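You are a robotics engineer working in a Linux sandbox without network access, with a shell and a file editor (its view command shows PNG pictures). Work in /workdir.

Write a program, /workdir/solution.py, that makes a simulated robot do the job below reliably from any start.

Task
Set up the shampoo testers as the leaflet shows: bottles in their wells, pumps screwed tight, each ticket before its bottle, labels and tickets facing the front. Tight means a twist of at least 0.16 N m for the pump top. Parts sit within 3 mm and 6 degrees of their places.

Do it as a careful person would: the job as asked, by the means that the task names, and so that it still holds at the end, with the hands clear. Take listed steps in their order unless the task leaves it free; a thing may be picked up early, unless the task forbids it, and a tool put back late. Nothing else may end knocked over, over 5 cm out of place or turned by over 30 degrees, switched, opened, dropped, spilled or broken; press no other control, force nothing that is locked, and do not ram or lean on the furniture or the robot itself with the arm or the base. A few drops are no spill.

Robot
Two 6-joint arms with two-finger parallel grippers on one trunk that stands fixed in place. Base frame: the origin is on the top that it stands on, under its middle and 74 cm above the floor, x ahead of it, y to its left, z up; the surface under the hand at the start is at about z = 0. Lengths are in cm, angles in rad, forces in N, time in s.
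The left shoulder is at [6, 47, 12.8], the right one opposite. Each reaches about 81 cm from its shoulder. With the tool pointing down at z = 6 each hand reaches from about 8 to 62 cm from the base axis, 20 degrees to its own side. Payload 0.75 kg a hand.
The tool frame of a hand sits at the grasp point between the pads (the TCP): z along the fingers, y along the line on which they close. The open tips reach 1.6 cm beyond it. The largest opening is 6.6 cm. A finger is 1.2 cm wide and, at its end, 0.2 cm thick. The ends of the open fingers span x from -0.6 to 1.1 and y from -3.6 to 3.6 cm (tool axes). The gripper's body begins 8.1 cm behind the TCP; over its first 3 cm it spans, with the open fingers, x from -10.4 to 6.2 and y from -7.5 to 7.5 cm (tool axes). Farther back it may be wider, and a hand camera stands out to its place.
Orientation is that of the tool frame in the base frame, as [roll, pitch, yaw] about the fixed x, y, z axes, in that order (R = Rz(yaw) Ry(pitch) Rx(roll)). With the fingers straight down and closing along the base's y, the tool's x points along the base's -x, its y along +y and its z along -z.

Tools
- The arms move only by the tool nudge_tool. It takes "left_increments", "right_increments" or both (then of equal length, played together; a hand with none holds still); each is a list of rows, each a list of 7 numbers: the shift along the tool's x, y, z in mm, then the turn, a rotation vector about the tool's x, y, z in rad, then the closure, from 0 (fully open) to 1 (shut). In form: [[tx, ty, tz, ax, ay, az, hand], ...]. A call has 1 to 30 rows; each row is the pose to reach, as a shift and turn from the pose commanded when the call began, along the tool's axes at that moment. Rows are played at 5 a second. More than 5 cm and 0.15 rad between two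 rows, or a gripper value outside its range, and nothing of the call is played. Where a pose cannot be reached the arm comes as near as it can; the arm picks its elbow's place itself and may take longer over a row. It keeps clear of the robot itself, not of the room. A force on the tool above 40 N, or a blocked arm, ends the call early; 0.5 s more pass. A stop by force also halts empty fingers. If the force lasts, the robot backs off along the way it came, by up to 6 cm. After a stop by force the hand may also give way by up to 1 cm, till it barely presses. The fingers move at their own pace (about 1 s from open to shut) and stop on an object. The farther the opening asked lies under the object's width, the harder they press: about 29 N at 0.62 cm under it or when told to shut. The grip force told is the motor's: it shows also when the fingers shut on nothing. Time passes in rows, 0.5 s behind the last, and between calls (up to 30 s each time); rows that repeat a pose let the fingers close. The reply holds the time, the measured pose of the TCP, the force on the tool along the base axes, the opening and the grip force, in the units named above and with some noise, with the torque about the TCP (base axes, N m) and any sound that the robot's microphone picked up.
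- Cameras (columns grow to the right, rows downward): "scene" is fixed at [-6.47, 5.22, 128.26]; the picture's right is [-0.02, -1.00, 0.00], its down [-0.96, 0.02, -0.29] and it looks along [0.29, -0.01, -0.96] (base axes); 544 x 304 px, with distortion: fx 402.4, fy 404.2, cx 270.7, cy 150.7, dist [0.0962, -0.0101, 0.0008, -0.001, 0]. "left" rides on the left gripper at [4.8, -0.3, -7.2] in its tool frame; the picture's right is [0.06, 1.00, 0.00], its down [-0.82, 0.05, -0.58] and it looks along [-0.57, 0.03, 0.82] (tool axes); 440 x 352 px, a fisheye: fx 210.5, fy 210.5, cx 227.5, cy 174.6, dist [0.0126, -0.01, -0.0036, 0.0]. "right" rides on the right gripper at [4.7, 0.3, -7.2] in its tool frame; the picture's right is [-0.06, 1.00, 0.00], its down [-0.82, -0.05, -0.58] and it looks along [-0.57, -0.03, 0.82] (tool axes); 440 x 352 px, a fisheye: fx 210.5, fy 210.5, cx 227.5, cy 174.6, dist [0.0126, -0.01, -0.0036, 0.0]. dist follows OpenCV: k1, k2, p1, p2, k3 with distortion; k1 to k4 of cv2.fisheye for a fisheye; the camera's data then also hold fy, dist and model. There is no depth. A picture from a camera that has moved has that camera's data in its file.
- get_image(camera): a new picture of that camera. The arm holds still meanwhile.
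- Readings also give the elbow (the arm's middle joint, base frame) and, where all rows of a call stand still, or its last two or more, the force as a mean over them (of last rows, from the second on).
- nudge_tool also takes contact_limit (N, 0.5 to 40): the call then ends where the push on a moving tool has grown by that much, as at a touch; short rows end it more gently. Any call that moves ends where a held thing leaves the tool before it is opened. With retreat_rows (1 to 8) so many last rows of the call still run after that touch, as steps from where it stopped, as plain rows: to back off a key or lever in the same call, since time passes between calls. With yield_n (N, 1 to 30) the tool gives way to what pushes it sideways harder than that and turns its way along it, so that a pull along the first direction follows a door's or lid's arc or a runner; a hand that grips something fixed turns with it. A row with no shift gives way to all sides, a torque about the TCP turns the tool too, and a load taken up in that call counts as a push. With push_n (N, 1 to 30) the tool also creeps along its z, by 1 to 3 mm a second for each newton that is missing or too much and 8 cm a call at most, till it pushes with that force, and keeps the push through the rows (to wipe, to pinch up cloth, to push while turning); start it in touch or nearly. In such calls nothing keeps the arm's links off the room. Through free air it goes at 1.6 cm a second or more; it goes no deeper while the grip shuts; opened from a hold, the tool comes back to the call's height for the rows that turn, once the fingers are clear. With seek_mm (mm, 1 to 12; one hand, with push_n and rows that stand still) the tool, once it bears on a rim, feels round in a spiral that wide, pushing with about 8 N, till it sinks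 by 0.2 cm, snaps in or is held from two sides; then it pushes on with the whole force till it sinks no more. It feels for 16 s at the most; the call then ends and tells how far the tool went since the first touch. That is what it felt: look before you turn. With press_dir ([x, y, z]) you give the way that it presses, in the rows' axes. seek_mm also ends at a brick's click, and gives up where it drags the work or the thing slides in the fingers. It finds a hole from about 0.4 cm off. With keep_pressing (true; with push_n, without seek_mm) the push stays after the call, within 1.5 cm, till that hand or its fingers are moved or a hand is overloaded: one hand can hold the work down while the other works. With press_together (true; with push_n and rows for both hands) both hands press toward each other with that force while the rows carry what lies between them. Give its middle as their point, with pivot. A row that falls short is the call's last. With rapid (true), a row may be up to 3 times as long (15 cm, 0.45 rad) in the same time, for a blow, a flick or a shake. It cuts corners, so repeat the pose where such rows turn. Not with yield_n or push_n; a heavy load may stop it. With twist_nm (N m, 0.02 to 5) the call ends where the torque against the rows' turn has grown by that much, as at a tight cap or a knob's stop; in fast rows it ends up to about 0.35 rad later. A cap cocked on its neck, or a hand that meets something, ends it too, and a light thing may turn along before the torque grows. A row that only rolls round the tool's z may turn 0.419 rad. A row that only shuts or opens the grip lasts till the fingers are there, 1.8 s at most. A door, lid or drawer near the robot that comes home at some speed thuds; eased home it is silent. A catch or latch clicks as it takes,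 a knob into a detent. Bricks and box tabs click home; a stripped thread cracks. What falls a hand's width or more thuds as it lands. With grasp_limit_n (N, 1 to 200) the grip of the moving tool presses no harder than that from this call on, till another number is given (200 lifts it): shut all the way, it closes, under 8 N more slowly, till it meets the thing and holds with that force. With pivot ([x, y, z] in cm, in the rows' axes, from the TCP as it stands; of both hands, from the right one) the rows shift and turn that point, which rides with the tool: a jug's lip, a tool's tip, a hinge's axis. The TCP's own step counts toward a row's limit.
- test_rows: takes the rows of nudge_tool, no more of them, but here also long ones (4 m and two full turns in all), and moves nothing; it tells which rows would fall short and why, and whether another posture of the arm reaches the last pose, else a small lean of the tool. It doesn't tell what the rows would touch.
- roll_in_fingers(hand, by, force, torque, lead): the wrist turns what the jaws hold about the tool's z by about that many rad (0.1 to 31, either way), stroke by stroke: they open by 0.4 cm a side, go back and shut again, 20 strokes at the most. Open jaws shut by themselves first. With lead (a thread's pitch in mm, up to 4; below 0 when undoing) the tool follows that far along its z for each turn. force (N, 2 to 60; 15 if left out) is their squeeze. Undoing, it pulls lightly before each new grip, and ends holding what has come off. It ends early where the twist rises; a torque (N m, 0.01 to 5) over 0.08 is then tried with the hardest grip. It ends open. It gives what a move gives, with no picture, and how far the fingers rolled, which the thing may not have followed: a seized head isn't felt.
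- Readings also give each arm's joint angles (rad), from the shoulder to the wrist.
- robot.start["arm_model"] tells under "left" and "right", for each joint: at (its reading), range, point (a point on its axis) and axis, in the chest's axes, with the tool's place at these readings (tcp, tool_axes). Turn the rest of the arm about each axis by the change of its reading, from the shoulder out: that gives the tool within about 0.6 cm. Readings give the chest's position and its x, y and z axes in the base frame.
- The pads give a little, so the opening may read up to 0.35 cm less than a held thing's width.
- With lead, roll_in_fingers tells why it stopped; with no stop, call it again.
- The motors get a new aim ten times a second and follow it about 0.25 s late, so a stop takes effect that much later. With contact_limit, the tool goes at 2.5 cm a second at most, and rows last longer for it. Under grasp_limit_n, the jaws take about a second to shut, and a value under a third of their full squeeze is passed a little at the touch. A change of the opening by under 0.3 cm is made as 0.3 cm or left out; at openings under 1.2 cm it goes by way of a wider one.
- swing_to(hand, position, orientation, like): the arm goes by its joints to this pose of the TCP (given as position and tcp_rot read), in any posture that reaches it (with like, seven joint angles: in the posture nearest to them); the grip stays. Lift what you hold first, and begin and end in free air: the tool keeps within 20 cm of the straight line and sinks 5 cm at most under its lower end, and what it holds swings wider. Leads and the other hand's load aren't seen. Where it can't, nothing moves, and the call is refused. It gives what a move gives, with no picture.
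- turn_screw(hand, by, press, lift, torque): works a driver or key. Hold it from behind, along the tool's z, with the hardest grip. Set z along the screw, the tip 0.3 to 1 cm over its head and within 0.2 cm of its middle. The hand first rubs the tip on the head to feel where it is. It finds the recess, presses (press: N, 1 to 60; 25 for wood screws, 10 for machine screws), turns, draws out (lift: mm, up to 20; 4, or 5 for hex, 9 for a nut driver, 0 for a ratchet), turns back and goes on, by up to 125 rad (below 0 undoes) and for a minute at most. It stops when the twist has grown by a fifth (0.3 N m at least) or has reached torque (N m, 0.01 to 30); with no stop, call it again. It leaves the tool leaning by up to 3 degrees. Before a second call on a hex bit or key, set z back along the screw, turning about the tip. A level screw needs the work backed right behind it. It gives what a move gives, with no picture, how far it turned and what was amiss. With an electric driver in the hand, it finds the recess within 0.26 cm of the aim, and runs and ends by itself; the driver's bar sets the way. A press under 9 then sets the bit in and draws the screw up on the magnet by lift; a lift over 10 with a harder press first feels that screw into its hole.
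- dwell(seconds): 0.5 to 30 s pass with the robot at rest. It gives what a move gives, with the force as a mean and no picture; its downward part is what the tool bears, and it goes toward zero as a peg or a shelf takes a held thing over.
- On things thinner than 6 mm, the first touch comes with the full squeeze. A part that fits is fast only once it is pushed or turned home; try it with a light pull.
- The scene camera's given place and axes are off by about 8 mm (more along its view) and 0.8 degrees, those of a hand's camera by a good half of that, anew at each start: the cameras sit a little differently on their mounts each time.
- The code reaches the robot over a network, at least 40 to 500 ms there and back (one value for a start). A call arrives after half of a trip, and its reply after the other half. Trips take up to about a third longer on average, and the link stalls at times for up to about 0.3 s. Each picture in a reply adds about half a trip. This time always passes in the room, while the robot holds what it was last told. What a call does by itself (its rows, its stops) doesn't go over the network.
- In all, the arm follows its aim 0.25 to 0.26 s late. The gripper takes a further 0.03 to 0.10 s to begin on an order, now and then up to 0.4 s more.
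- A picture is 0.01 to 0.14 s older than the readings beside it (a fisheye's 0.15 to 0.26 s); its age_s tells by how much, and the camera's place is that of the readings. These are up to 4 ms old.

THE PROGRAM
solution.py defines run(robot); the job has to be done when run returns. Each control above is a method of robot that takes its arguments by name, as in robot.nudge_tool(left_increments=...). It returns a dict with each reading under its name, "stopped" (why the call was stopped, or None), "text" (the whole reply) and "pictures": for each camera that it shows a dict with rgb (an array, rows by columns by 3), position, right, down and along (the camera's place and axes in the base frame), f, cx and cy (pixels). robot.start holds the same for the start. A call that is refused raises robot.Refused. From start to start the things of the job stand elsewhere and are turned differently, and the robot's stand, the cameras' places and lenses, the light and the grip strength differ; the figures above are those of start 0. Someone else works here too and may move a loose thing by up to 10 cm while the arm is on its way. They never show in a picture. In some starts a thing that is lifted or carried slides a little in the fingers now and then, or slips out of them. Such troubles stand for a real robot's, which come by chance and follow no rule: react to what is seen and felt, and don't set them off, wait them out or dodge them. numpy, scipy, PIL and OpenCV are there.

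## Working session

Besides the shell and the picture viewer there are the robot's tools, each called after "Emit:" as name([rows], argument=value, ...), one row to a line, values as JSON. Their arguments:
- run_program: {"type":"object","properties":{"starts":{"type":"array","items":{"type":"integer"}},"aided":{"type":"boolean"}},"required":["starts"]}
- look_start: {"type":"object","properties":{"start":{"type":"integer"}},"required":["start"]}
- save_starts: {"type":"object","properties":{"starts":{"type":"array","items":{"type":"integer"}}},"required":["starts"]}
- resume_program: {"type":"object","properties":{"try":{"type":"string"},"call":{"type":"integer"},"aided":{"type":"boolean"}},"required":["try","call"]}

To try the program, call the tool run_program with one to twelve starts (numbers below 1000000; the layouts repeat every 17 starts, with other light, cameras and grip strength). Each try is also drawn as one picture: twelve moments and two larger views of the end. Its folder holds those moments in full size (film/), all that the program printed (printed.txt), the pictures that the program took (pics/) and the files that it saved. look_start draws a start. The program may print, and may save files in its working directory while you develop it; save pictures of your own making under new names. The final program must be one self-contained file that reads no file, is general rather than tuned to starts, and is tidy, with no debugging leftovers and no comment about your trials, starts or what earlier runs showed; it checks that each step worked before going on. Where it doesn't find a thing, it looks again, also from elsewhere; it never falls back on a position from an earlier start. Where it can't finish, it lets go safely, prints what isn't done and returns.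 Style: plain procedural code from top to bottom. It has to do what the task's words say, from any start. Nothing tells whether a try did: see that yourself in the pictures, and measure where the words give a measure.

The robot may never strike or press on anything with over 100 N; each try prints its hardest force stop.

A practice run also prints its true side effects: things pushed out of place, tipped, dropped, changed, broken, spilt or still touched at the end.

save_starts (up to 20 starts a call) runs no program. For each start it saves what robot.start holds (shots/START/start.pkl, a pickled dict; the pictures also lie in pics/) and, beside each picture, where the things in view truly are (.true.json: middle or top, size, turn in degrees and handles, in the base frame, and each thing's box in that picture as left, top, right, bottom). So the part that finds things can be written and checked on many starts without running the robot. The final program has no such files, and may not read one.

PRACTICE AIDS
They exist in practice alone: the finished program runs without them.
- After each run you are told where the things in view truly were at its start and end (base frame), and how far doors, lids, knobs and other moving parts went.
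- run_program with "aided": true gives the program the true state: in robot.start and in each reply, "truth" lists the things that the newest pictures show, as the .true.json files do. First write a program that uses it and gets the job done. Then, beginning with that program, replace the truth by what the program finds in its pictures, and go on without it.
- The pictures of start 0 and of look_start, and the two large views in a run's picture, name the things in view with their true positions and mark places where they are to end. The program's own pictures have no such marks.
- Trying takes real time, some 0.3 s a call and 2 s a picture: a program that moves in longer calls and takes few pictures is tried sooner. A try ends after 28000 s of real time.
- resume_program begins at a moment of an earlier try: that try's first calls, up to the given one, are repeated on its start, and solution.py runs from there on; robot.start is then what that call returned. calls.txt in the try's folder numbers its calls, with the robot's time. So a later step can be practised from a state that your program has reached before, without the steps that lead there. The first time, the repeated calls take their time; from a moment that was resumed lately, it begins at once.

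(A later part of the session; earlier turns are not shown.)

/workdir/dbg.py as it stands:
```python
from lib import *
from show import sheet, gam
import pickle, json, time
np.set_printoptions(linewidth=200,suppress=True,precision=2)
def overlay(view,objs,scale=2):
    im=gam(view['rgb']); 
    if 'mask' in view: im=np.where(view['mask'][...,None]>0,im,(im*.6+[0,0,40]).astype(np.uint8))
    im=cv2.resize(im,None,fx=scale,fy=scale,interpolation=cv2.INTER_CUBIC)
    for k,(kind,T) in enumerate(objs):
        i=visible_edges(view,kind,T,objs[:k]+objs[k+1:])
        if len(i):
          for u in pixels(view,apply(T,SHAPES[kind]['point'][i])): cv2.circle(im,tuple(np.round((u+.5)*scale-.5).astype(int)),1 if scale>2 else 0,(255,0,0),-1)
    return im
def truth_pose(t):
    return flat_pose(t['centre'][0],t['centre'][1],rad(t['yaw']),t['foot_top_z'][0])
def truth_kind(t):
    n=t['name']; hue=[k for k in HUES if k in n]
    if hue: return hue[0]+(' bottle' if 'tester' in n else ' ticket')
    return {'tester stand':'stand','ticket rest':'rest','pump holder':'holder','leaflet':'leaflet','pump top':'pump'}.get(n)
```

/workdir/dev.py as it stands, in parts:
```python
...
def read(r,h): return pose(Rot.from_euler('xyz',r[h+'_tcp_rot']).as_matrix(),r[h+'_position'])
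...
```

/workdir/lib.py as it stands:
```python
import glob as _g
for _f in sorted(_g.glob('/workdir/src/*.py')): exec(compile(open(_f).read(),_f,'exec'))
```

View /workdir/tmp/a.png

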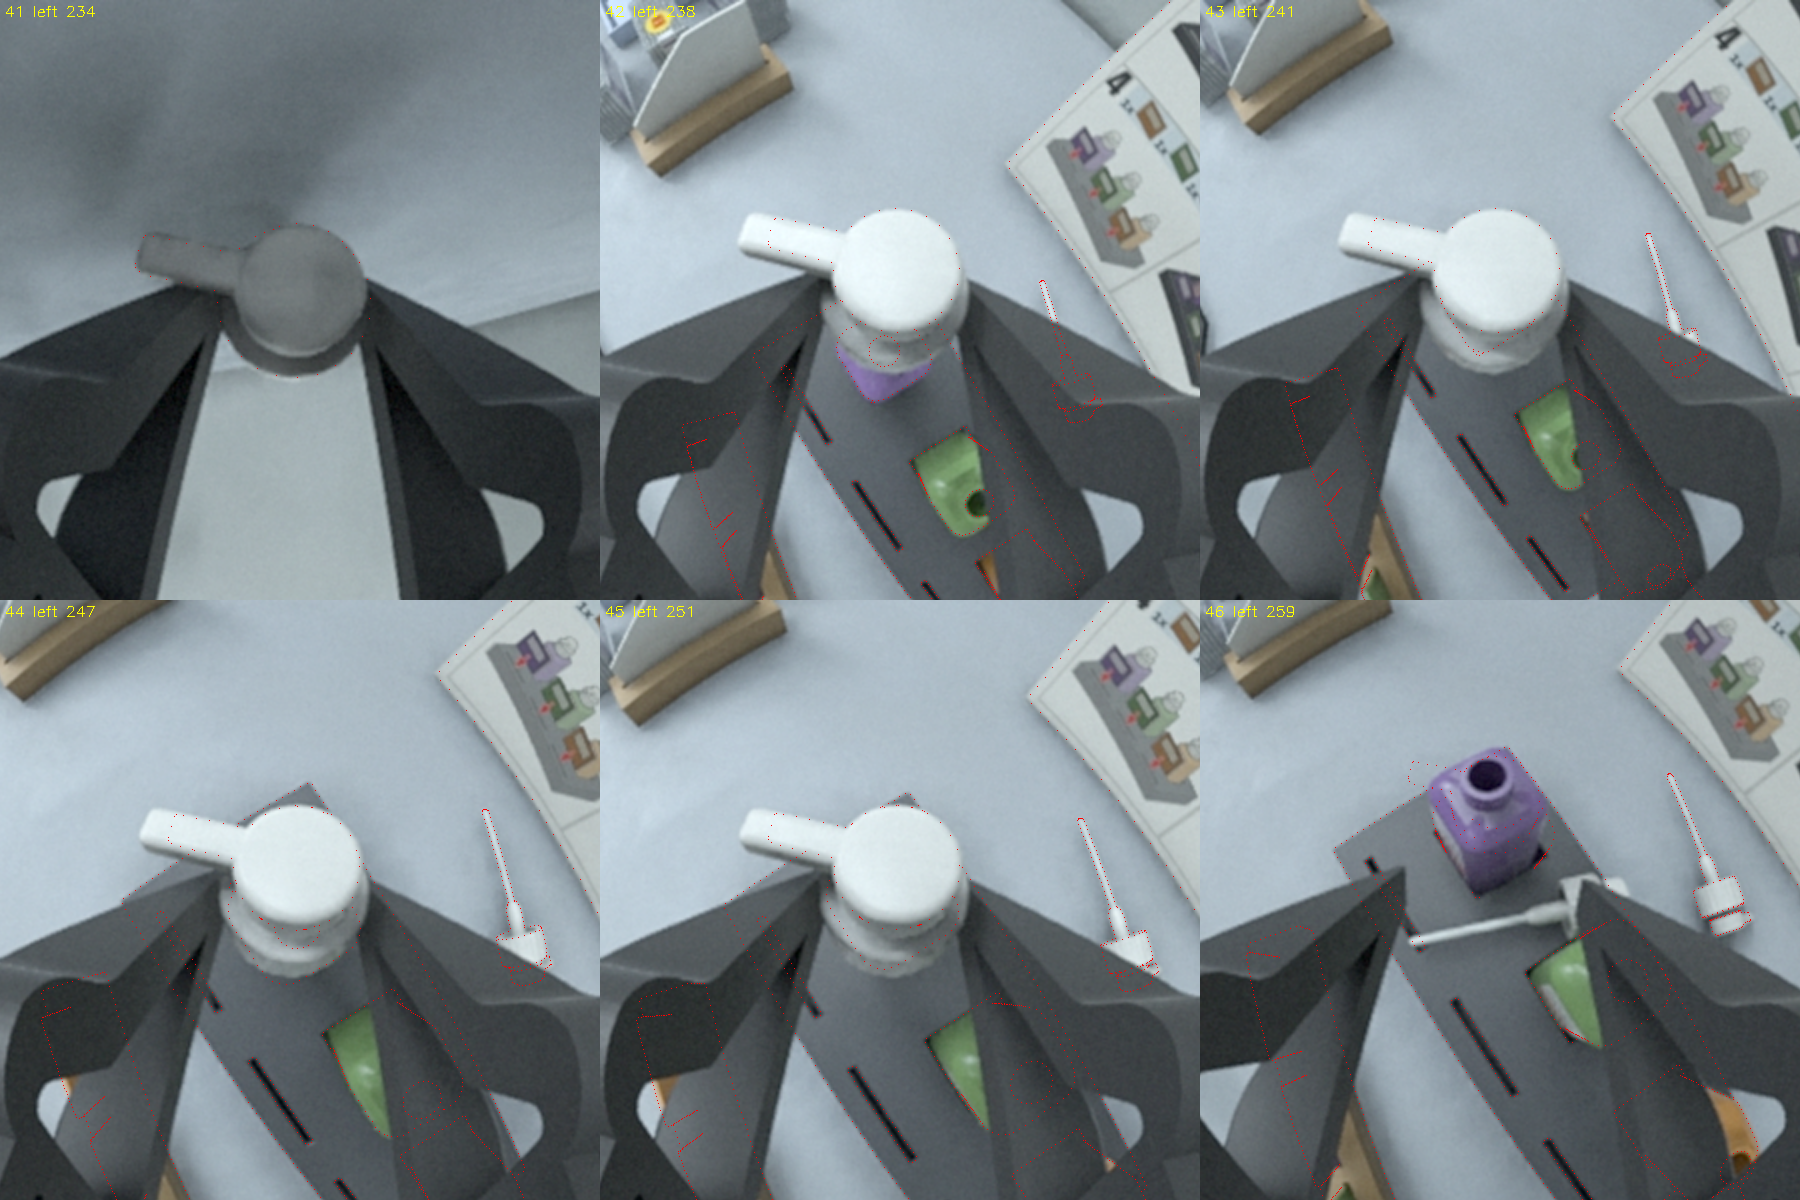

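```bash
cd /workdir && for d in runs/039* runs/045* runs/048*; do grep -v '^$' $d/printed.txt | sed -E 's/^ *[0-9]+ +[0-9]+ +//' | awk '/^put_down pump.*final/{t=$5;on=1} /^put_down [^p]/{on=0} /^put_down pump.*\[/{on=0} on&&/^lower 0 /{printf "%s:%s/%s ",substr(t,5),$5,$7; on=0}'; done | tr ' ' '\n' | sort -t: -k1,1n -k2,2n | tr '\n' ' '; echo; cat p1.py
```

```text
40:-0.42/1.3 60:-0.23/4.3 60:0.14/7.5 60:0.22/3.5 60:0.59/5.7 60:0.61/15.2 60:0.81/7.0 70:-0.44/1.9 70:-0.22/2.3 70:-0.19/4.2 70:0.04/6.7 70:0.13/4.7 70:0.13/6.0 70:0.13/6.4 70:0.14/2.2 70:0.15/6.0 70:0.17/7.3 70:0.18/4.7 70:0.18/5.8 70:0.20/4.4 70:0.21/3.6 70:0.23/2.9 70:0.23/3.7 70:0.24/5.7 70:0.24/9.0 70:0.29/6.7 70:0.48/8.2 70:0.61/6.1 70:0.62/9.9 70:0.64/6.4 70:0.68/5.3 70:0.70/9.4 70:0.73/10.0 70:0.80/6.4 70:0.88/11.7 70:0.90/8.4 80:0.05/3.8 80:0.06/4.3 80:0.08/4.7 80:0.08/7.7 80:0.09/4.0 80:0.12/4.1 80:0.12/8.5 80:0.13/4.8 80:0.13/5.3 80:0.13/5.8 80:0.13/7.1 80:0.14/4.3 80:0.14/5.8 80:0.15/8.9 80:0.17/3.9 80:0.18/6.2 80:0.19/4.7 80:0.19/4.9 80:0.22/3.7 80:0.54/9.0 80:0.59/7.7 80:0.62/15.6 80:0.66/5.9 80:0.66/8.6 80:0.66/9.0 80:0.67/9.3 80:0.68/10.3 80:0.68/13.5 80:0.68/7.8 80:0.69/6.1 80:0.70/4.2 80:0.70/4.7 80:0.70/7.8 80:0.71/5.5 80:0.72/5.6 80:0.72/8.0 80:0.76/9.3 80:0.79/6.0 80:0.80/5.4 80:0.83/4.3 90:0.69/9.4 90:0.74/9.6 
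"""offline planner test on the found beliefs"""
import lib,sys
from dbg import *
def restore(st):
    a,b,V,tr=pickle.load(open(f'tmp/found{st}.pkl','rb')); nodes.clear(); nodes.update(a); belief.clear(); belief.update(b,failed=[])
    for s in MIRROR: nodes[s+' arm']['offsets']*=0
    for n in things():
        if 'pump' in n and nodes[n]['kind']!='pump': turn_node(n,pump_roll(place(n))+np.pi/2-rad(107),'pump')
        elif 'bottle' in n or 'ticket' in n: nodes[n]['kind']=n
    return V,tr
def brief(x):
    if x is None: return 'NONE'
    G=x['grasp']['T']; return f"{x['side'][0]}{np.degrees(np.arccos(-G[2,2])):.0f}w{x['grasp']['width']:.1f}c{x['cost']:.1f}"+('' if x['final'] else '>')
def follow(name,support,goals,early=False):
    out=[]
    for _ in range(4):
        plan=plan_move(name,support,goals)
        if early and plan and plan['final']: break
        out.append(brief(plan))
        if not plan: break
        add_node(name,plan['to'],spread(.1,1),plan['support'],nodes[name]['kind'])
        if plan['final']: break
    return ''.join(out) or '-'
if __name__=='__main__':
  for st in eval(sys.argv[1]):
    restore(st); t=time.time(); out=[]
    for k,p in enumerate(PUMPS): out.append(follow(p,'stand',turned(shift((k-1)*9.5,WELL_Y,WELL_FLOOR+SEATED),15),True))
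    out.append('B')
    for k,h in enumerate(HUES): out.append(follow(h+' bottle','stand',[shift((k-1)*9.5,WELL_Y,WELL_FLOOR)]))
    out.append('P')
    for h,p in zip(HUES,PUMPS): out.append(follow(p,h+' bottle',turned(shift(z=SEATED),15)))
    out.append('T')
    for k,h in enumerate(HUES): out.append(follow(h+' ticket','stand',[shift((k-1)*9.5,SLOT_Y,SLOT_FLOOR)]))
    print(st-17,' '.join(out),round(time.time()-t),flush=True)
```

```bash
cd /workdir && ls && wc -l src/*.py
```

```text
__pycache__
anom.sh
b2.py
b3.py
b3h.py
b4.py
b4b.py
b5.py
b6.py
bench.py
build.py
dbg.py
dev.py
e20.py
e21.py
exp.py
exp2.py
final.py
harness.py
lib.py
lv.py
montage.py
multi.py
mv.py
p1.py
p2.py
pics
rl.sh
runs
shots
show.py
showlog.py
solution.py
src
start0
sv.py
t1.py
t10.py
t11.py
t12.py
t13.py
t14.py
t15.py
t16.py
t17.py
t18.py
t19.py
t2.py
t20.py
t21.py
t22.py
t23.py
t24.py
t3.py
t30.py
t31.py
t32.py
t33.py
t34.py
t35.py
t36.py
t37.py
t38.py
t39.py
t4.py
t5.py
t6.py
t7.py
t8.py
t9.py
tmp
topview.py
truth.py
vis0.py
    92 src/a_geo.py
   146 src/b_shapes.py
    82 src/c_arm.py
   158 src/d_belief.py
   276 src/e_match.py
   184 src/f_room.py
   171 src/g_move.py
   191 src/h_plan.py
   146 src/i_find.py
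   196 src/j_things.py
   237 src/k_look.py
   255 src/l_handle.py
   144 src/m_screw.py
    87 src/z_run.py
  2365 total
```

```bash
cd /workdir && cat src/h_plan.py
```

```text
# ---------------------------------------------------------------- planning a move of a thing
# A grasp is the tool's pose in the thing's frame. The ease of a step runs from 0 (impossible)
# to 1 (ample room for the arm and its joints).

APPROACH = 5.5
LIFT = {'bottle': 3.6, 'ticket': 2.8, 'pump': 2}
ENTRY = {'bottle': 3.6, 'ticket': 2.5, 'pump': 9.8}


def make_grasp(T, width, opening, cost, final=True):
    return dict(T=T, width=width, opening=opening, cost=cost, final=final)


def pump_roll(T):
    """The turn about a pump's axis that brings its x on top."""
    return np.arctan2(T[2, 1], T[2, 0])


def bottle_grasps():
    return [make_grasp(pose(rz(quarter * np.pi / 2) @ ry(rad(tilt)) @ DOWN, (0, 0, 7.2)), 4.32,
                       opening, (tilt / 60) ** 2 + 6.2 - opening)
            for quarter, tilt, opening in product(range(4), range(-60, 61, 15), (6.2, 5.5))]


def ticket_grasps(T):
    """By the faces at the top edge; a ticket that lies flat is taken by its side edges."""
    out, up = [], np.sign(T[2, 1])
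    for half, tilt, x in product((0, np.pi), (0, -12, 12, -25, 25, -40, 40), (0, -1.6, 1.6)):
        G = pose(rz(half) @ ry(rad(tilt)) @ DOWN, (x, 0, TICKET_TOP - 1.1))
        out.append(make_grasp(G @ shift(z=-1.3), .3, 1.7, (tilt / 45) ** 2 + abs(x) / 4))
    for half, tilt in product((0, np.pi), rad([40, 50, 60])) if abs(T[2, 1]) > .7 else ():
        G = pose(rz(up * np.pi / 2) @ ry(tilt) @ DOWN @ rz(half), (0, -up * .15, 3.6))
        tip = 1.45 + (.25 + .4 * np.cos(tilt)) / np.sin(tilt)
        out.append(make_grasp(G @ shift(z=-tip), 6, FULL_OPENING, 1, False))
    return out


def pump_grasps(T):
    """By the collar, or by the tube to draw the pump out into the open."""
    def grip(z, tilt, lean, swing, back):
        R = rz(pump_roll(T) + rad(lean)) @ ry(rad(tilt)) @ DOWN @ rz(rad(swing))
        return pose(R, (0, 0, z)) @ shift(z=-back)

    lying, out = abs(T[2, 2]) < .6, []
    leans = (0, -7, 7, -13, 13) if lying else range(0, 360, 20)
    for tilt, lean, swing in product(range(40, 141, 10), leans, (0, 180)):
        askew = lying * abs(lean) / 13
        cost = ((tilt - 65) / 60) ** 2 + .8 * askew + .2 * (swing == 0)
        out.append(make_grasp(grip(.8, tilt, lean, swing, .55 + .45 * askew), 3.1, 4.6 - .5 * askew,
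                              cost, tilt <= 90))
    random = np.random.default_rng(0)
    for k in range(1600):
        z = -1.2 if k % 5 == 0 else random.uniform(-7.4, -2.9)
        tilt, lean, swing = random.normal([90, 0, 0], [25, 22 if lying else 180, 5])
        cost = 1 + ((tilt - 90) / 70) ** 2 + lying * abs(lean) / 60 + abs(swing) / 20 - z / 8
        width = .9 if z > -2 else .4
        out.append(make_grasp(grip(z, tilt, lean, swing + 180 * (k % 2), 1.05), width, width + 1.1,
                              cost, False))
    return out


def grasps_of(name):
    kind, T = nodes[name]['kind'], place(name)
    grasps = (bottle_grasps() if 'bottle' in name else ticket_grasps(T) if 'ticket' in name
              else pump_grasps(T))
    own = room_of(SHAPES[kind]['boxes'])
    return [g for g in grasps if gaps(hand_spheres(g['T'], g['opening']), own).min() > .1]


def ease(side, poses, opening, room, load=None):
    postures, least = [], 1
    for T in poses:
        postures.append(inverse(side, T))
        if joint_room(postures[-1]) <= .04:
            return 0
        least = min(least, (joint_room(postures[-1]) - .03) / .15, (postures[-1][2] - .38) / .35)
    if abs(np.diff(postures, axis=0)).max(initial=0) > 1.2:
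        return 0
    for q in postures:
        least = min(least, clearance(side, q, opening, room, load) - .1)
        if least <= 0:
            return 0
    return least


def ease_at(side, name, grasp, T, height, room):
    """The ease of reaching a thing at T with open fingers and of lifting it this high."""
    at = T @ grasp['T']
    least = ease(side, [at @ shift(z=-back) for back in (0, 1.8, 3.6, APPROACH)], grasp['opening'],
                 room)
    if least:
        least = min(least, ease(side, [shift(z=height * s) @ at for s in (.5, 1)], grasp['width'],
                                room))
        before, after = (gaps(filling(name, shift(z=z) @ T), room).min()
                         for z in (0, height))
        least *= after > min(.1, before - .3)
    return least


def rest_slots():
    return [place('rest') @ shift(k * REST_PITCH, 0, REST_FLOOR) for k in (-1, 0, 1)]


def resting_places(name, room):
    """Poses in which a thing can be put down for a while, the roomier ones first."""
    T = place(name)
    if family(name) == 'ticket':
        taken = [place(other)[:3, 3] for other in things() if 'ticket' in other and other != name]
        return [S @ pose(rz(half)) for S in rest_slots() for half in (0, np.pi)
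                if all(norm(p - S[:3, 3]) > 4 for p in taken)]
    lying = np.eye(4)
    if family(name) == 'pump':
        roll = pump_roll(T)
        nozzle = np.clip(wrap(roll + np.pi / 2), -1.8, 1.8)
        lying = pose(ry(-np.pi / 2) @ rz(np.pi / 2 - nozzle), (0, 0, COLLAR_RADIUS))
    found = []
    for x, y, yaw in product(range(12, 50, 3), range(-36, 40, 3), rad(np.arange(0, 360, 30))):
        X = flat_pose(x, y, yaw) @ lying
        gap = gaps(filling(name, X), room).min()
        if gap > 2.5:
            found.append((norm(X[:2, 3] - T[:2, 3]) / 15 - min(gap, 6) / 2, X))
    return [X for _, X in sorted(found, key=lambda entry: entry[0])]


def can_carry(side, name, grasp, start, end, room):
    load = filling(name, inv(grasp['T']))
    a, b = (inverse(side, T @ grasp['T']) for T in (start, end))
    upright = family(name) == 'bottle' and start[2, 2] > .9
    return find_path(side, a, b, grasp['width'], room, load, upright) is not None


def alike(A, B):
    distance, angle = apart(A, B)
    return distance < 1.5 and angle < .2


def distinct(entries, count):
    """The cheapest of the entries (cost, arm, grasp, ...) whose arms or grasps differ clearly."""
    kept = []
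    for entry in sorted(entries, key=lambda entry: entry[0]):
        if len(kept) < count and not any(entry[1] == other[1] and alike(entry[2]['T'], other[2]['T'])
                                         for other in kept):
            kept.append(entry)
    return kept


def plan_move(name, support, goals):
    """The next move of a part: to one of its goals on the support if possible, else to a rest.

    Returns the arm, the grasp, the next support and the pose on it, or None."""
    T, kind, grasps = place(name), family(name), grasps_of(name)
    goals = [place(support) @ goal for goal in goals]
    rooms = {side: obstacles(side, [name]) for side in MIRROR}

    def effort(side, grasp, X, height):
        value = ease_at(side, name, grasp, X, height, rooms[side])
        failures = sum(side == arm and alike(X @ grasp['T'], tool) for arm, tool in belief['failed'])
        return 2 * (1 - value) ** 2 + failures if value else np.inf

    def cheapest(options, under, height, final):
        for cost, side, grasp, X in sorted(options, key=lambda option: option[0])[:20]:
            if can_carry(side, name, grasp, shift(z=LIFT[kind]) @ T, shift(z=height) @ X, rooms[side]):
                return dict(cost=cost, side=side, grasp=grasp, start=T, support=under,
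                            to=inv(place(under)) @ X, final=final)

    picks, ends, direct, detours = [], [], [], []
    for side, grasp in product(MIRROR, grasps):
        pick = grasp['cost'] + effort(side, grasp, T, LIFT[kind])
        puts = sorted((effort(side, grasp, X, ENTRY[kind]), k)
                      for k, X in enumerate(goals * grasp['final']))
        puts = [(put, goals[k]) for put, k in puts[:3] if put < np.inf]
        ends += [(grasp['cost'] + put, side, grasp) for put, _ in puts[:1]]
        if pick < np.inf:
            picks.append((pick, side, grasp))
            direct += [(pick + put, side, grasp, X) for put, X in puts]
    best = cheapest(direct, support, ENTRY[kind], True)
    if best and best['cost'] < 1.6 or not picks:
        return best
    picks, ends = distinct(picks, 10), distinct(ends, 24)
    for X in resting_places(name, rooms['left']):
        firsts = [(pick + effort(side, grasp, X, LIFT[kind]), side, grasp) for pick, side, grasp in picks]
        firsts = [first for first in firsts if first[0] < np.inf]
        if firsts:
            second = min([5] + [end + effort(side, grasp, X, LIFT[kind]) for end, side, grasp in ends])
            detours += [(1 + first + second, side, grasp, X) for first, side, grasp in firsts[:2]]
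        if sum(detour[0] < picks[0][0] + 4 for detour in detours) >= 40:
            break
    detour = cheapest(detours, 'rest' if kind == 'ticket' else None, LIFT[kind], False)
    return min(filter(None, [best, detour]), key=lambda plan: plan['cost'], default=None)
```

```bash
cd /workdir && cp -r src tmp/src_ctx10a && python - <<'E'
s=open('src/h_plan.py').read()
s=s.replace("""                              cost, tilt <= 90))""","""                              cost, (60 if swing else 40) <= tilt <= 90))""")
open('src/h_plan.py','w').write(s)
E
cat p1.py; time python p1.py "range(17,33)" 2>&1 | tail -80
```

```text
"""offline planner test on the found beliefs"""
import lib,sys
from dbg import *
def restore(st):
    a,b,V,tr=pickle.load(open(f'tmp/found{st}.pkl','rb')); nodes.clear(); nodes.update(a); belief.clear(); belief.update(b,failed=[])
    for s in MIRROR: nodes[s+' arm']['offsets']*=0
    for n in things():
        if 'pump' in n and nodes[n]['kind']!='pump': turn_node(n,pump_roll(place(n))+np.pi/2-rad(107),'pump')
        elif 'bottle' in n or 'ticket' in n: nodes[n]['kind']=n
    return V,tr
def brief(x):
    if x is None: return 'NONE'
    G=x['grasp']['T']; return f"{x['side'][0]}{np.degrees(np.arccos(-G[2,2])):.0f}w{x['grasp']['width']:.1f}c{x['cost']:.1f}"+('' if x['final'] else '>')
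def follow(name,support,goals,early=False):
    out=[]
    for _ in range(4):
        plan=plan_move(name,support,goals)
        if early and plan and plan['final']: break
        out.append(brief(plan))
        if not plan: break
        add_node(name,plan['to'],spread(.1,1),plan['support'],nodes[name]['kind'])
        if plan['final']: break
    return ''.join(out) or '-'
if __name__=='__main__':
  for st in eval(sys.argv[1]):
    restore(st); t=time.time(); out=[]
    for k,p in enumerate(PUMPS): out.append(follow(p,'stand',turned(shift((k-1)*9.5,WELL_Y,WELL_FLOOR+SEATED),15),True))
    out.append('B')
    for k,h in enumerate(HUES): out.append(follow(h+' bottle','stand',[shift((k-1)*9.5,WELL_Y,WELL_FLOOR)]))
    out.append('P')
    for h,p in zip(HUES,PUMPS): out.append(follow(p,h+' bottle',turned(shift(z=SEATED),15)))
    out.append('T')
    for k,h in enumerate(HUES): out.append(follow(h+' ticket','stand',[shift((k-1)*9.5,SLOT_Y,SLOT_FLOOR)]))
    print(st-17,' '.join(out),round(time.time()-t),flush=True)
Still running in the background as job /tmp/bash_jobs.1000/0798a0ab3f08 (pid 10268).
```

```bash
cd /workdir && cat src/l_handle.py src/z_run.py
```

```text
# ---------------------------------------------------------------- picking up and putting down

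GRIP_FORCE = {'bottle': 20, 'ticket': 30, 'pump': 20}
INSIDE = {'bottle': 1.7, 'ticket': 1, 'pump': 1.2}
DIPS = [(0, 0), (0, 0), (-.2, 0), (.2, 0), (0, -.1), (0, .1), (-.2, -.1), (.2, .1), (-.2, .1),
        (.2, -.1), (-.4, 0), (.4, 0)]
GRIP_PLAY = spread(.15, (2, 4, 2))
SEAT_PLAY = {'bottle': spread((.12, .12, .05), (.7, .7, 2.5)), 'pump': spread((.1, .1, .3), (1.5, 1.5, 4)),
             'ticket': spread((.12, .05, .05), (2, .7, 1))}


def grasp_pose(name, plan):
    """The pose of the tool for the planned grasp. A pump's roll plays no part in it."""
    T = place(name)
    if 'pump' in name:
        T = T @ pose(rz(yaw_of(inv(T) @ plan['start'])))
    return T @ plan['grasp']['T']


def back_off(robot, side, distance=APPROACH):
    slide(robot, side, place(side) @ shift(z=-distance))


def let_go(robot, side, opening):
    """Lowers what the hand holds as far as it can and lets go. That has to be looked for again."""
    name, room = load_of(side), obstacles(side)
    if name and not hands[side]['emptied']:
        load, width = load_spheres(side) + [0, 0, 0, .6], nodes[side + ' arm']['opening']
        lower_poses = (shift(z=-depth) @ place(side) for depth in np.arange(.5, 60, .5))
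        for T in list(takewhile(lambda T: ease(side, [T], width, room, load), lower_poses))[-1:]:
            slide(robot, side, T)
    relax(robot, side)
    set_opening(robot, side, opening)
    if name:
        lose(name)
    back_off(robot, side)


def is_held(plan):
    side, width = plan['side'], plan['grasp']['width']
    return not hands[side]['emptied'] and nodes[side + ' arm']['opening'] > max(width - .9, .06)


def close_in(robot, name, plan):
    """Brings the open fingers round the part by sight. Tells whether they got there."""
    side, planned = plan['side'], grasp_pose(name, plan)
    set_opening(robot, side, plan['grasp']['opening'])
    if not travel(robot, side, planned @ shift(z=-APPROACH)):
        return False
    for back, tolerance, least in ((2.6, .3, .47), (0, .16, .33)):
        if name not in look(robot, side, ['rest'] * (nodes[name]['parent'] == 'rest') + [name], least)['found']:
            lose(name)
        distance, angle = apart(planned, grasp_pose(name, plan))
        if (not is_known(name) or distance > 1 or angle > .2
                or not reach(robot, side, grasp_pose(name, plan) @ shift(z=-back), tolerance)):
            slide(robot, side, planned @ shift(z=-APPROACH))
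            return False
    return True


def note_grip(name, side):
    """The part now moves with the hand. A ticket lies square in the middle between the fingers."""
    T = relative(name, side)
    A = adjoint(inv(T))
    attach(name, side, A @ GRIP_PLAY @ A.T)
    if 'ticket' in name:
        across = T[:3, abs(T[1, :3]).argmax()]
        T = pose(turn(np.cross(across, [0, np.sign(across[1]), 0]))) @ T
        add_node(name, shift(y=-T[1, 3]) @ T, A @ spread((.15, .03, .15), (.3, 2, .3)) @ A.T, side, name)


def pick_up(robot, name, plan):
    """Tells whether the part is now in the hand and lifted."""
    side, grasp = plan['side'], plan['grasp']
    if not close_in(robot, name, plan):
        return False
    opening = set_opening(robot, side, 0, grasp_limit_n=GRIP_FORCE[family(name)])[side + '_opening']
    note_grip(name, side)
    if abs(opening - grasp['width']) < .5 and is_held(plan):
        slide(robot, side, shift(z=LIFT[family(name)]) @ place(side))
        if is_held(plan):
            look(robot, side, [name], .4)
            return True
    let_go(robot, side, grasp['opening'])
    return False


def tool_over(name, plan, height):
    """The pose of the tool that holds the part this high over its next place.

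    A pump keeps the planned roll of the hand, and on the top it levels itself."""
    T = shift(z=height) @ place(plan['support']) @ plan['to']
    if 'pump' in name:
        if not plan['support']:
            return T @ plan['grasp']['T']
        T = T @ pose(rz(yaw_of(plan['grasp']['T'] @ nodes[name]['T'])))
    return T @ inv(nodes[name]['T'])


def offset_of(name, plan):
    return (place(name) - place(plan['support']) @ plan['to'])[:3, 3]


def look_at_load(robot, name, plan):
    """Looks at the held part and its next support. Returns which of them were seen.

    Of a ticket, the holding hand sees how it stands across its slot, the watching hand the rest."""
    side, support = plan['side'], plan['support']
    loosen(name, slack_of(name) / 16 if 'ticket' in name else spread(.05, 1))
    seen = set(look(robot, side, [name] + [support] * bool(support), .4)['found'])
    if plan['watched']:
        loosen(OTHER[side], spread(.2, .4))
        view = snapshot(robot, OTHER[side])
        if track(view, support, .4)['good'] and track(view, name, .4, slack_of(name))['good']:
            seen.add(name)
    return seen


def line_up(robot, name, plan, height):
    """Corrects the pose of the held part over its place. Tells whether it could do so by sight."""
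    unseen = {name} if 'pump' in name else {name, plan['support']} - {None}
    for attempt in range(3):
        if is_held(plan) and (unseen or attempt < 2):
            unseen -= look_at_load(robot, name, plan)
            reach(robot, plan['side'], tool_over(name, plan, height + 1.5 * bool(unseen)), .1)
    return is_held(plan) and not unseen


def lower(robot, name, plan, height):
    """Lowers the held part, aiming a little deeper. Tells whether it has come down that far."""
    if is_held(plan):
        slide(robot, plan['side'], tool_over(name, plan, height - .4), .7)
    return is_held(plan) and offset_of(name, plan)[2] < height + .45


def feel_in(robot, side):
    """Lets the held part feel for its hole while pressing lightly downwards."""
    relax(robot, side)
    down = place(side)[:3, :3].T @ [0, 0, -1]
    send(robot, side, [hands[side]['command']] * 3, push_n=6, seek_mm=3, press_dir=down.tolist())
    get_in_step(robot, side)


def dip_in(robot, name, plan):
    """Dips a ticket lightly at its slot and round about, making up for the arm's drift each time.

    Tells whether it has gone in and stands upright."""
    drift = np.zeros(3)
    for x, y in DIPS:
        aim = place(plan['support'])[:3, :2] @ [x, y]
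        for height in (ENTRY['ticket'] - .3, INSIDE['ticket'] + .1):
            slide(robot, plan['side'], shift(*aim - drift) @ tool_over(name, plan, height), .6)
        miss = offset_of(name, plan) - aim
        if miss[2] < INSIDE['ticket'] + .4 or not is_held(plan):
            break
        drift[:2] += .6 * np.clip(miss[:2], -.15, .15)
    look_at_load(robot, name, plan)
    return miss[2] < INSIDE['ticket'] + .4 and abs(place(name)[2, 0]) < .08 and is_held(plan)


def insert(robot, name, plan):
    """Brings the held part from above into its well, slot or bottle. Tells whether it is in."""
    side, kind = plan['side'], family(name)
    for attempt in range(3):
        if not line_up(robot, name, plan, ENTRY[kind] - .4):
            break
        if kind == 'ticket':
            if dip_in(robot, name, plan):
                return True
        elif kind == 'bottle' or lower(robot, name, plan, 3.4) and line_up(robot, name, plan, 3):
            if not lower(robot, name, plan, INSIDE[kind]) and attempt and is_held(plan):
                feel_in(robot, side)
            if is_held(plan) and offset_of(name, plan)[2] < INSIDE[kind] + .45:
                return True
        if is_held(plan):
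            slide(robot, side, tool_over(name, plan, ENTRY[kind]), 1)
    return False


def put_down(robot, name, plan):
    """Carries the held part to its next place and lets go. Tells whether that went through."""
    side, kind, support = plan['side'], family(name), plan['support']
    upright = kind == 'bottle' and place(name)[2, 2] > .9
    if not any(is_held(plan) and travel(robot, side, tool_over(name, plan, height), upright=upright)
               for height in ((ENTRY[kind] + 2, ENTRY[kind]) if support else (LIFT[kind],))):
        return False
    plan = dict(plan, watched=kind == 'ticket' and watch_ticket(robot, OTHER[side], name))
    if not (insert(robot, name, plan) if support else
            kind == 'pump' or line_up(robot, name, plan, LIFT[kind] - .4)):
        return False
    lower(robot, name, plan, 0)
    relax(robot, side)
    set_opening(robot, side, plan['grasp']['opening'])
    T = plan['to']
    if kind == 'pump' and support:
        T = flat_pose(0, 0, yaw_of(relative(name, support)), T[2, 3] + .25)
        belief['screwed'][support] = 0
        belief['tight'].discard(support)
    add_node(name, T, SEAT_PLAY[kind], support, nodes[name]['kind'])
    back_off(robot, side)
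    seen = look(robot, OTHER[side] if plan['watched'] else side, [name], .45)['found']
    if not seen and not look_closely(robot, name, []):
        lose(name)
    return True


def put_aside(robot, name, plan):
    """Puts the held part down wherever the arm can. Tells whether it did."""
    side, support = plan['side'], 'rest' if 'ticket' in name else None
    grasp, room = dict(plan['grasp'], T=inv(nodes[name]['T'])), obstacles(side)
    places = (X for X in resting_places(name, room) if ease_at(side, name, grasp, X, 3.6, room) > .3)
    return any(put_down(robot, name, dict(plan, grasp=grasp, support=support, to=inv(place(support)) @ X))
               for X in islice(places, 3))


def move(robot, name, plan):
    """One planned move. If the part cannot be put down as planned, it goes back or aside."""
    side, grasp = plan['side'], plan['grasp']
    back = dict(plan, support=nodes[name]['parent'], to=nodes[name]['T'])
    if not pick_up(robot, name, plan):
        belief['failed'].append((side, plan['start'] @ grasp['T']))
    elif not put_down(robot, name, plan):
        if is_held(plan):
            belief['failed'].append((side, place(plan['support']) @ plan['to'] @ grasp['T']))
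        if is_held(plan) and (put_down(robot, name, back) or put_aside(robot, name, plan)):
            recheck_fixtures(views_round(robot, place('stand')[:3, 3], 3, 33))
        else:
            let_go(robot, side, grasp['opening'])


def is_in_place(name, support, goal):
    if nodes[name]['parent'] != support:
        return False
    T = nodes[name]['T']
    if 'pump' in name:
        return norm(T[:2, 3]) < .9 and T[2, 3] < goal[2, 3] + 1.3 and T[2, 2] > .97
    distance, angle = apart(T, goal)
    return distance < .5 and angle < rad(8)


def put_in_place(robot, name, support, goals):
    """Brings a part to one of the goals, given in the frame of its support. Tells whether it did."""
    for _ in range(10):
        if not locate(robot, name):
            return False
        if is_in_place(name, support, goals[0]):
            return True
        on_other_bottle = 'pump' in name and nodes[name]['parent'] not in (None, support)
        plan = not on_other_bottle and plan_move(name, support, goals)
        if not plan:
            return False
        move(robot, name, plan)
    return is_known(name) and is_in_place(name, support, goals[0])


# ---------------------------------------------------------------- the job

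def free_pumps(robot, columns):
    """While the wells are empty, pumps that lie awkwardly are laid in the open."""
    for pump, x in zip(PUMPS, columns.values()):
        for _ in range(3):
            goals = turned(shift(x, WELL_Y, WELL_FLOOR + SEATED), 15)
            plan = locate(robot, pump) and plan_move(pump, 'stand', goals)
            if not plan or plan['final']:
                break
            move(robot, pump, plan)


def fit_pump(robot, bottle):
    """Puts a pump on the bottle, unless it has one. Returns that pump, or None."""
    def rank(pump):
        parent = nodes.get(pump, {}).get('parent')
        return (parent != bottle) + (parent not in (None, bottle))

    for pump in sorted(PUMPS, key=rank):
        if put_in_place(robot, pump, bottle, turned(shift(z=SEATED), 15)):
            return pump
    return None


def do_steps(robot, columns):
    """Works through the leaflet's steps. Returns the first that could not be done, or None."""
    for hue, x in columns.items():
        if not put_in_place(robot, hue + ' bottle', 'stand', [shift(x, WELL_Y, WELL_FLOOR)]):
            return f'putting the {hue} bottle into its well'
    for hue in columns:
        pump = fit_pump(robot, hue + ' bottle')
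        if not pump:
            return f'putting a pump on the {hue} bottle'
        if not tighten(robot, pump):
            return f'screwing the pump of the {hue} bottle tight'
    for hue, x in columns.items():
        if not put_in_place(robot, hue + ' ticket', 'stand', [shift(x, SLOT_Y, SLOT_FLOOR)]):
            return f'putting the {hue} ticket into its slot'
    return None


def inspect(robot):
    """Looks at the bottles and tickets once more; one that does not show counts as lost."""
    for name in filter(is_known, COLOURED):
        views = []
        loosen(name, spread(.05, 1))
        if not any(look_closely(robot, name, views) for _ in range(3)):
            lose(name)


def set_up_testers(robot):
    """Does the job, checks it and mends what is amiss. Returns what is left undone, or None."""
    for side in MIRROR:
        get_in_step(robot, side)
        park(robot, side)
    order = explore(robot)
    if not order:
        return 'finding the stand and reading the leaflet'
    columns = {hue: (k - 1) * WELL_PITCH for k, hue in enumerate(order)}
    free_pumps(robot, columns)
    undone = do_steps(robot, columns)
    for _ in range(2):
        inspect(robot)
        undone = do_steps(robot, columns)
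        if not undone:
            break
    return undone


def run(robot):
    begin_belief(robot.start)
    begin_hands(robot.start)
    belief['clutter'] = unseen_room(12)
    try:
        undone = set_up_testers(robot)
    except robot.Refused as refusal:
        undone = f'the step in which the robot refused a call ({refusal})'
        for side in MIRROR:
            get_in_step(robot, side)
            if hands[side]['closure']:
                let_go(robot, side, FULL_OPENING)
    for side in MIRROR:
        park(robot, side)
    print(f'Not done: {undone}, and all later steps.' if undone else 'The testers are set up.')
```

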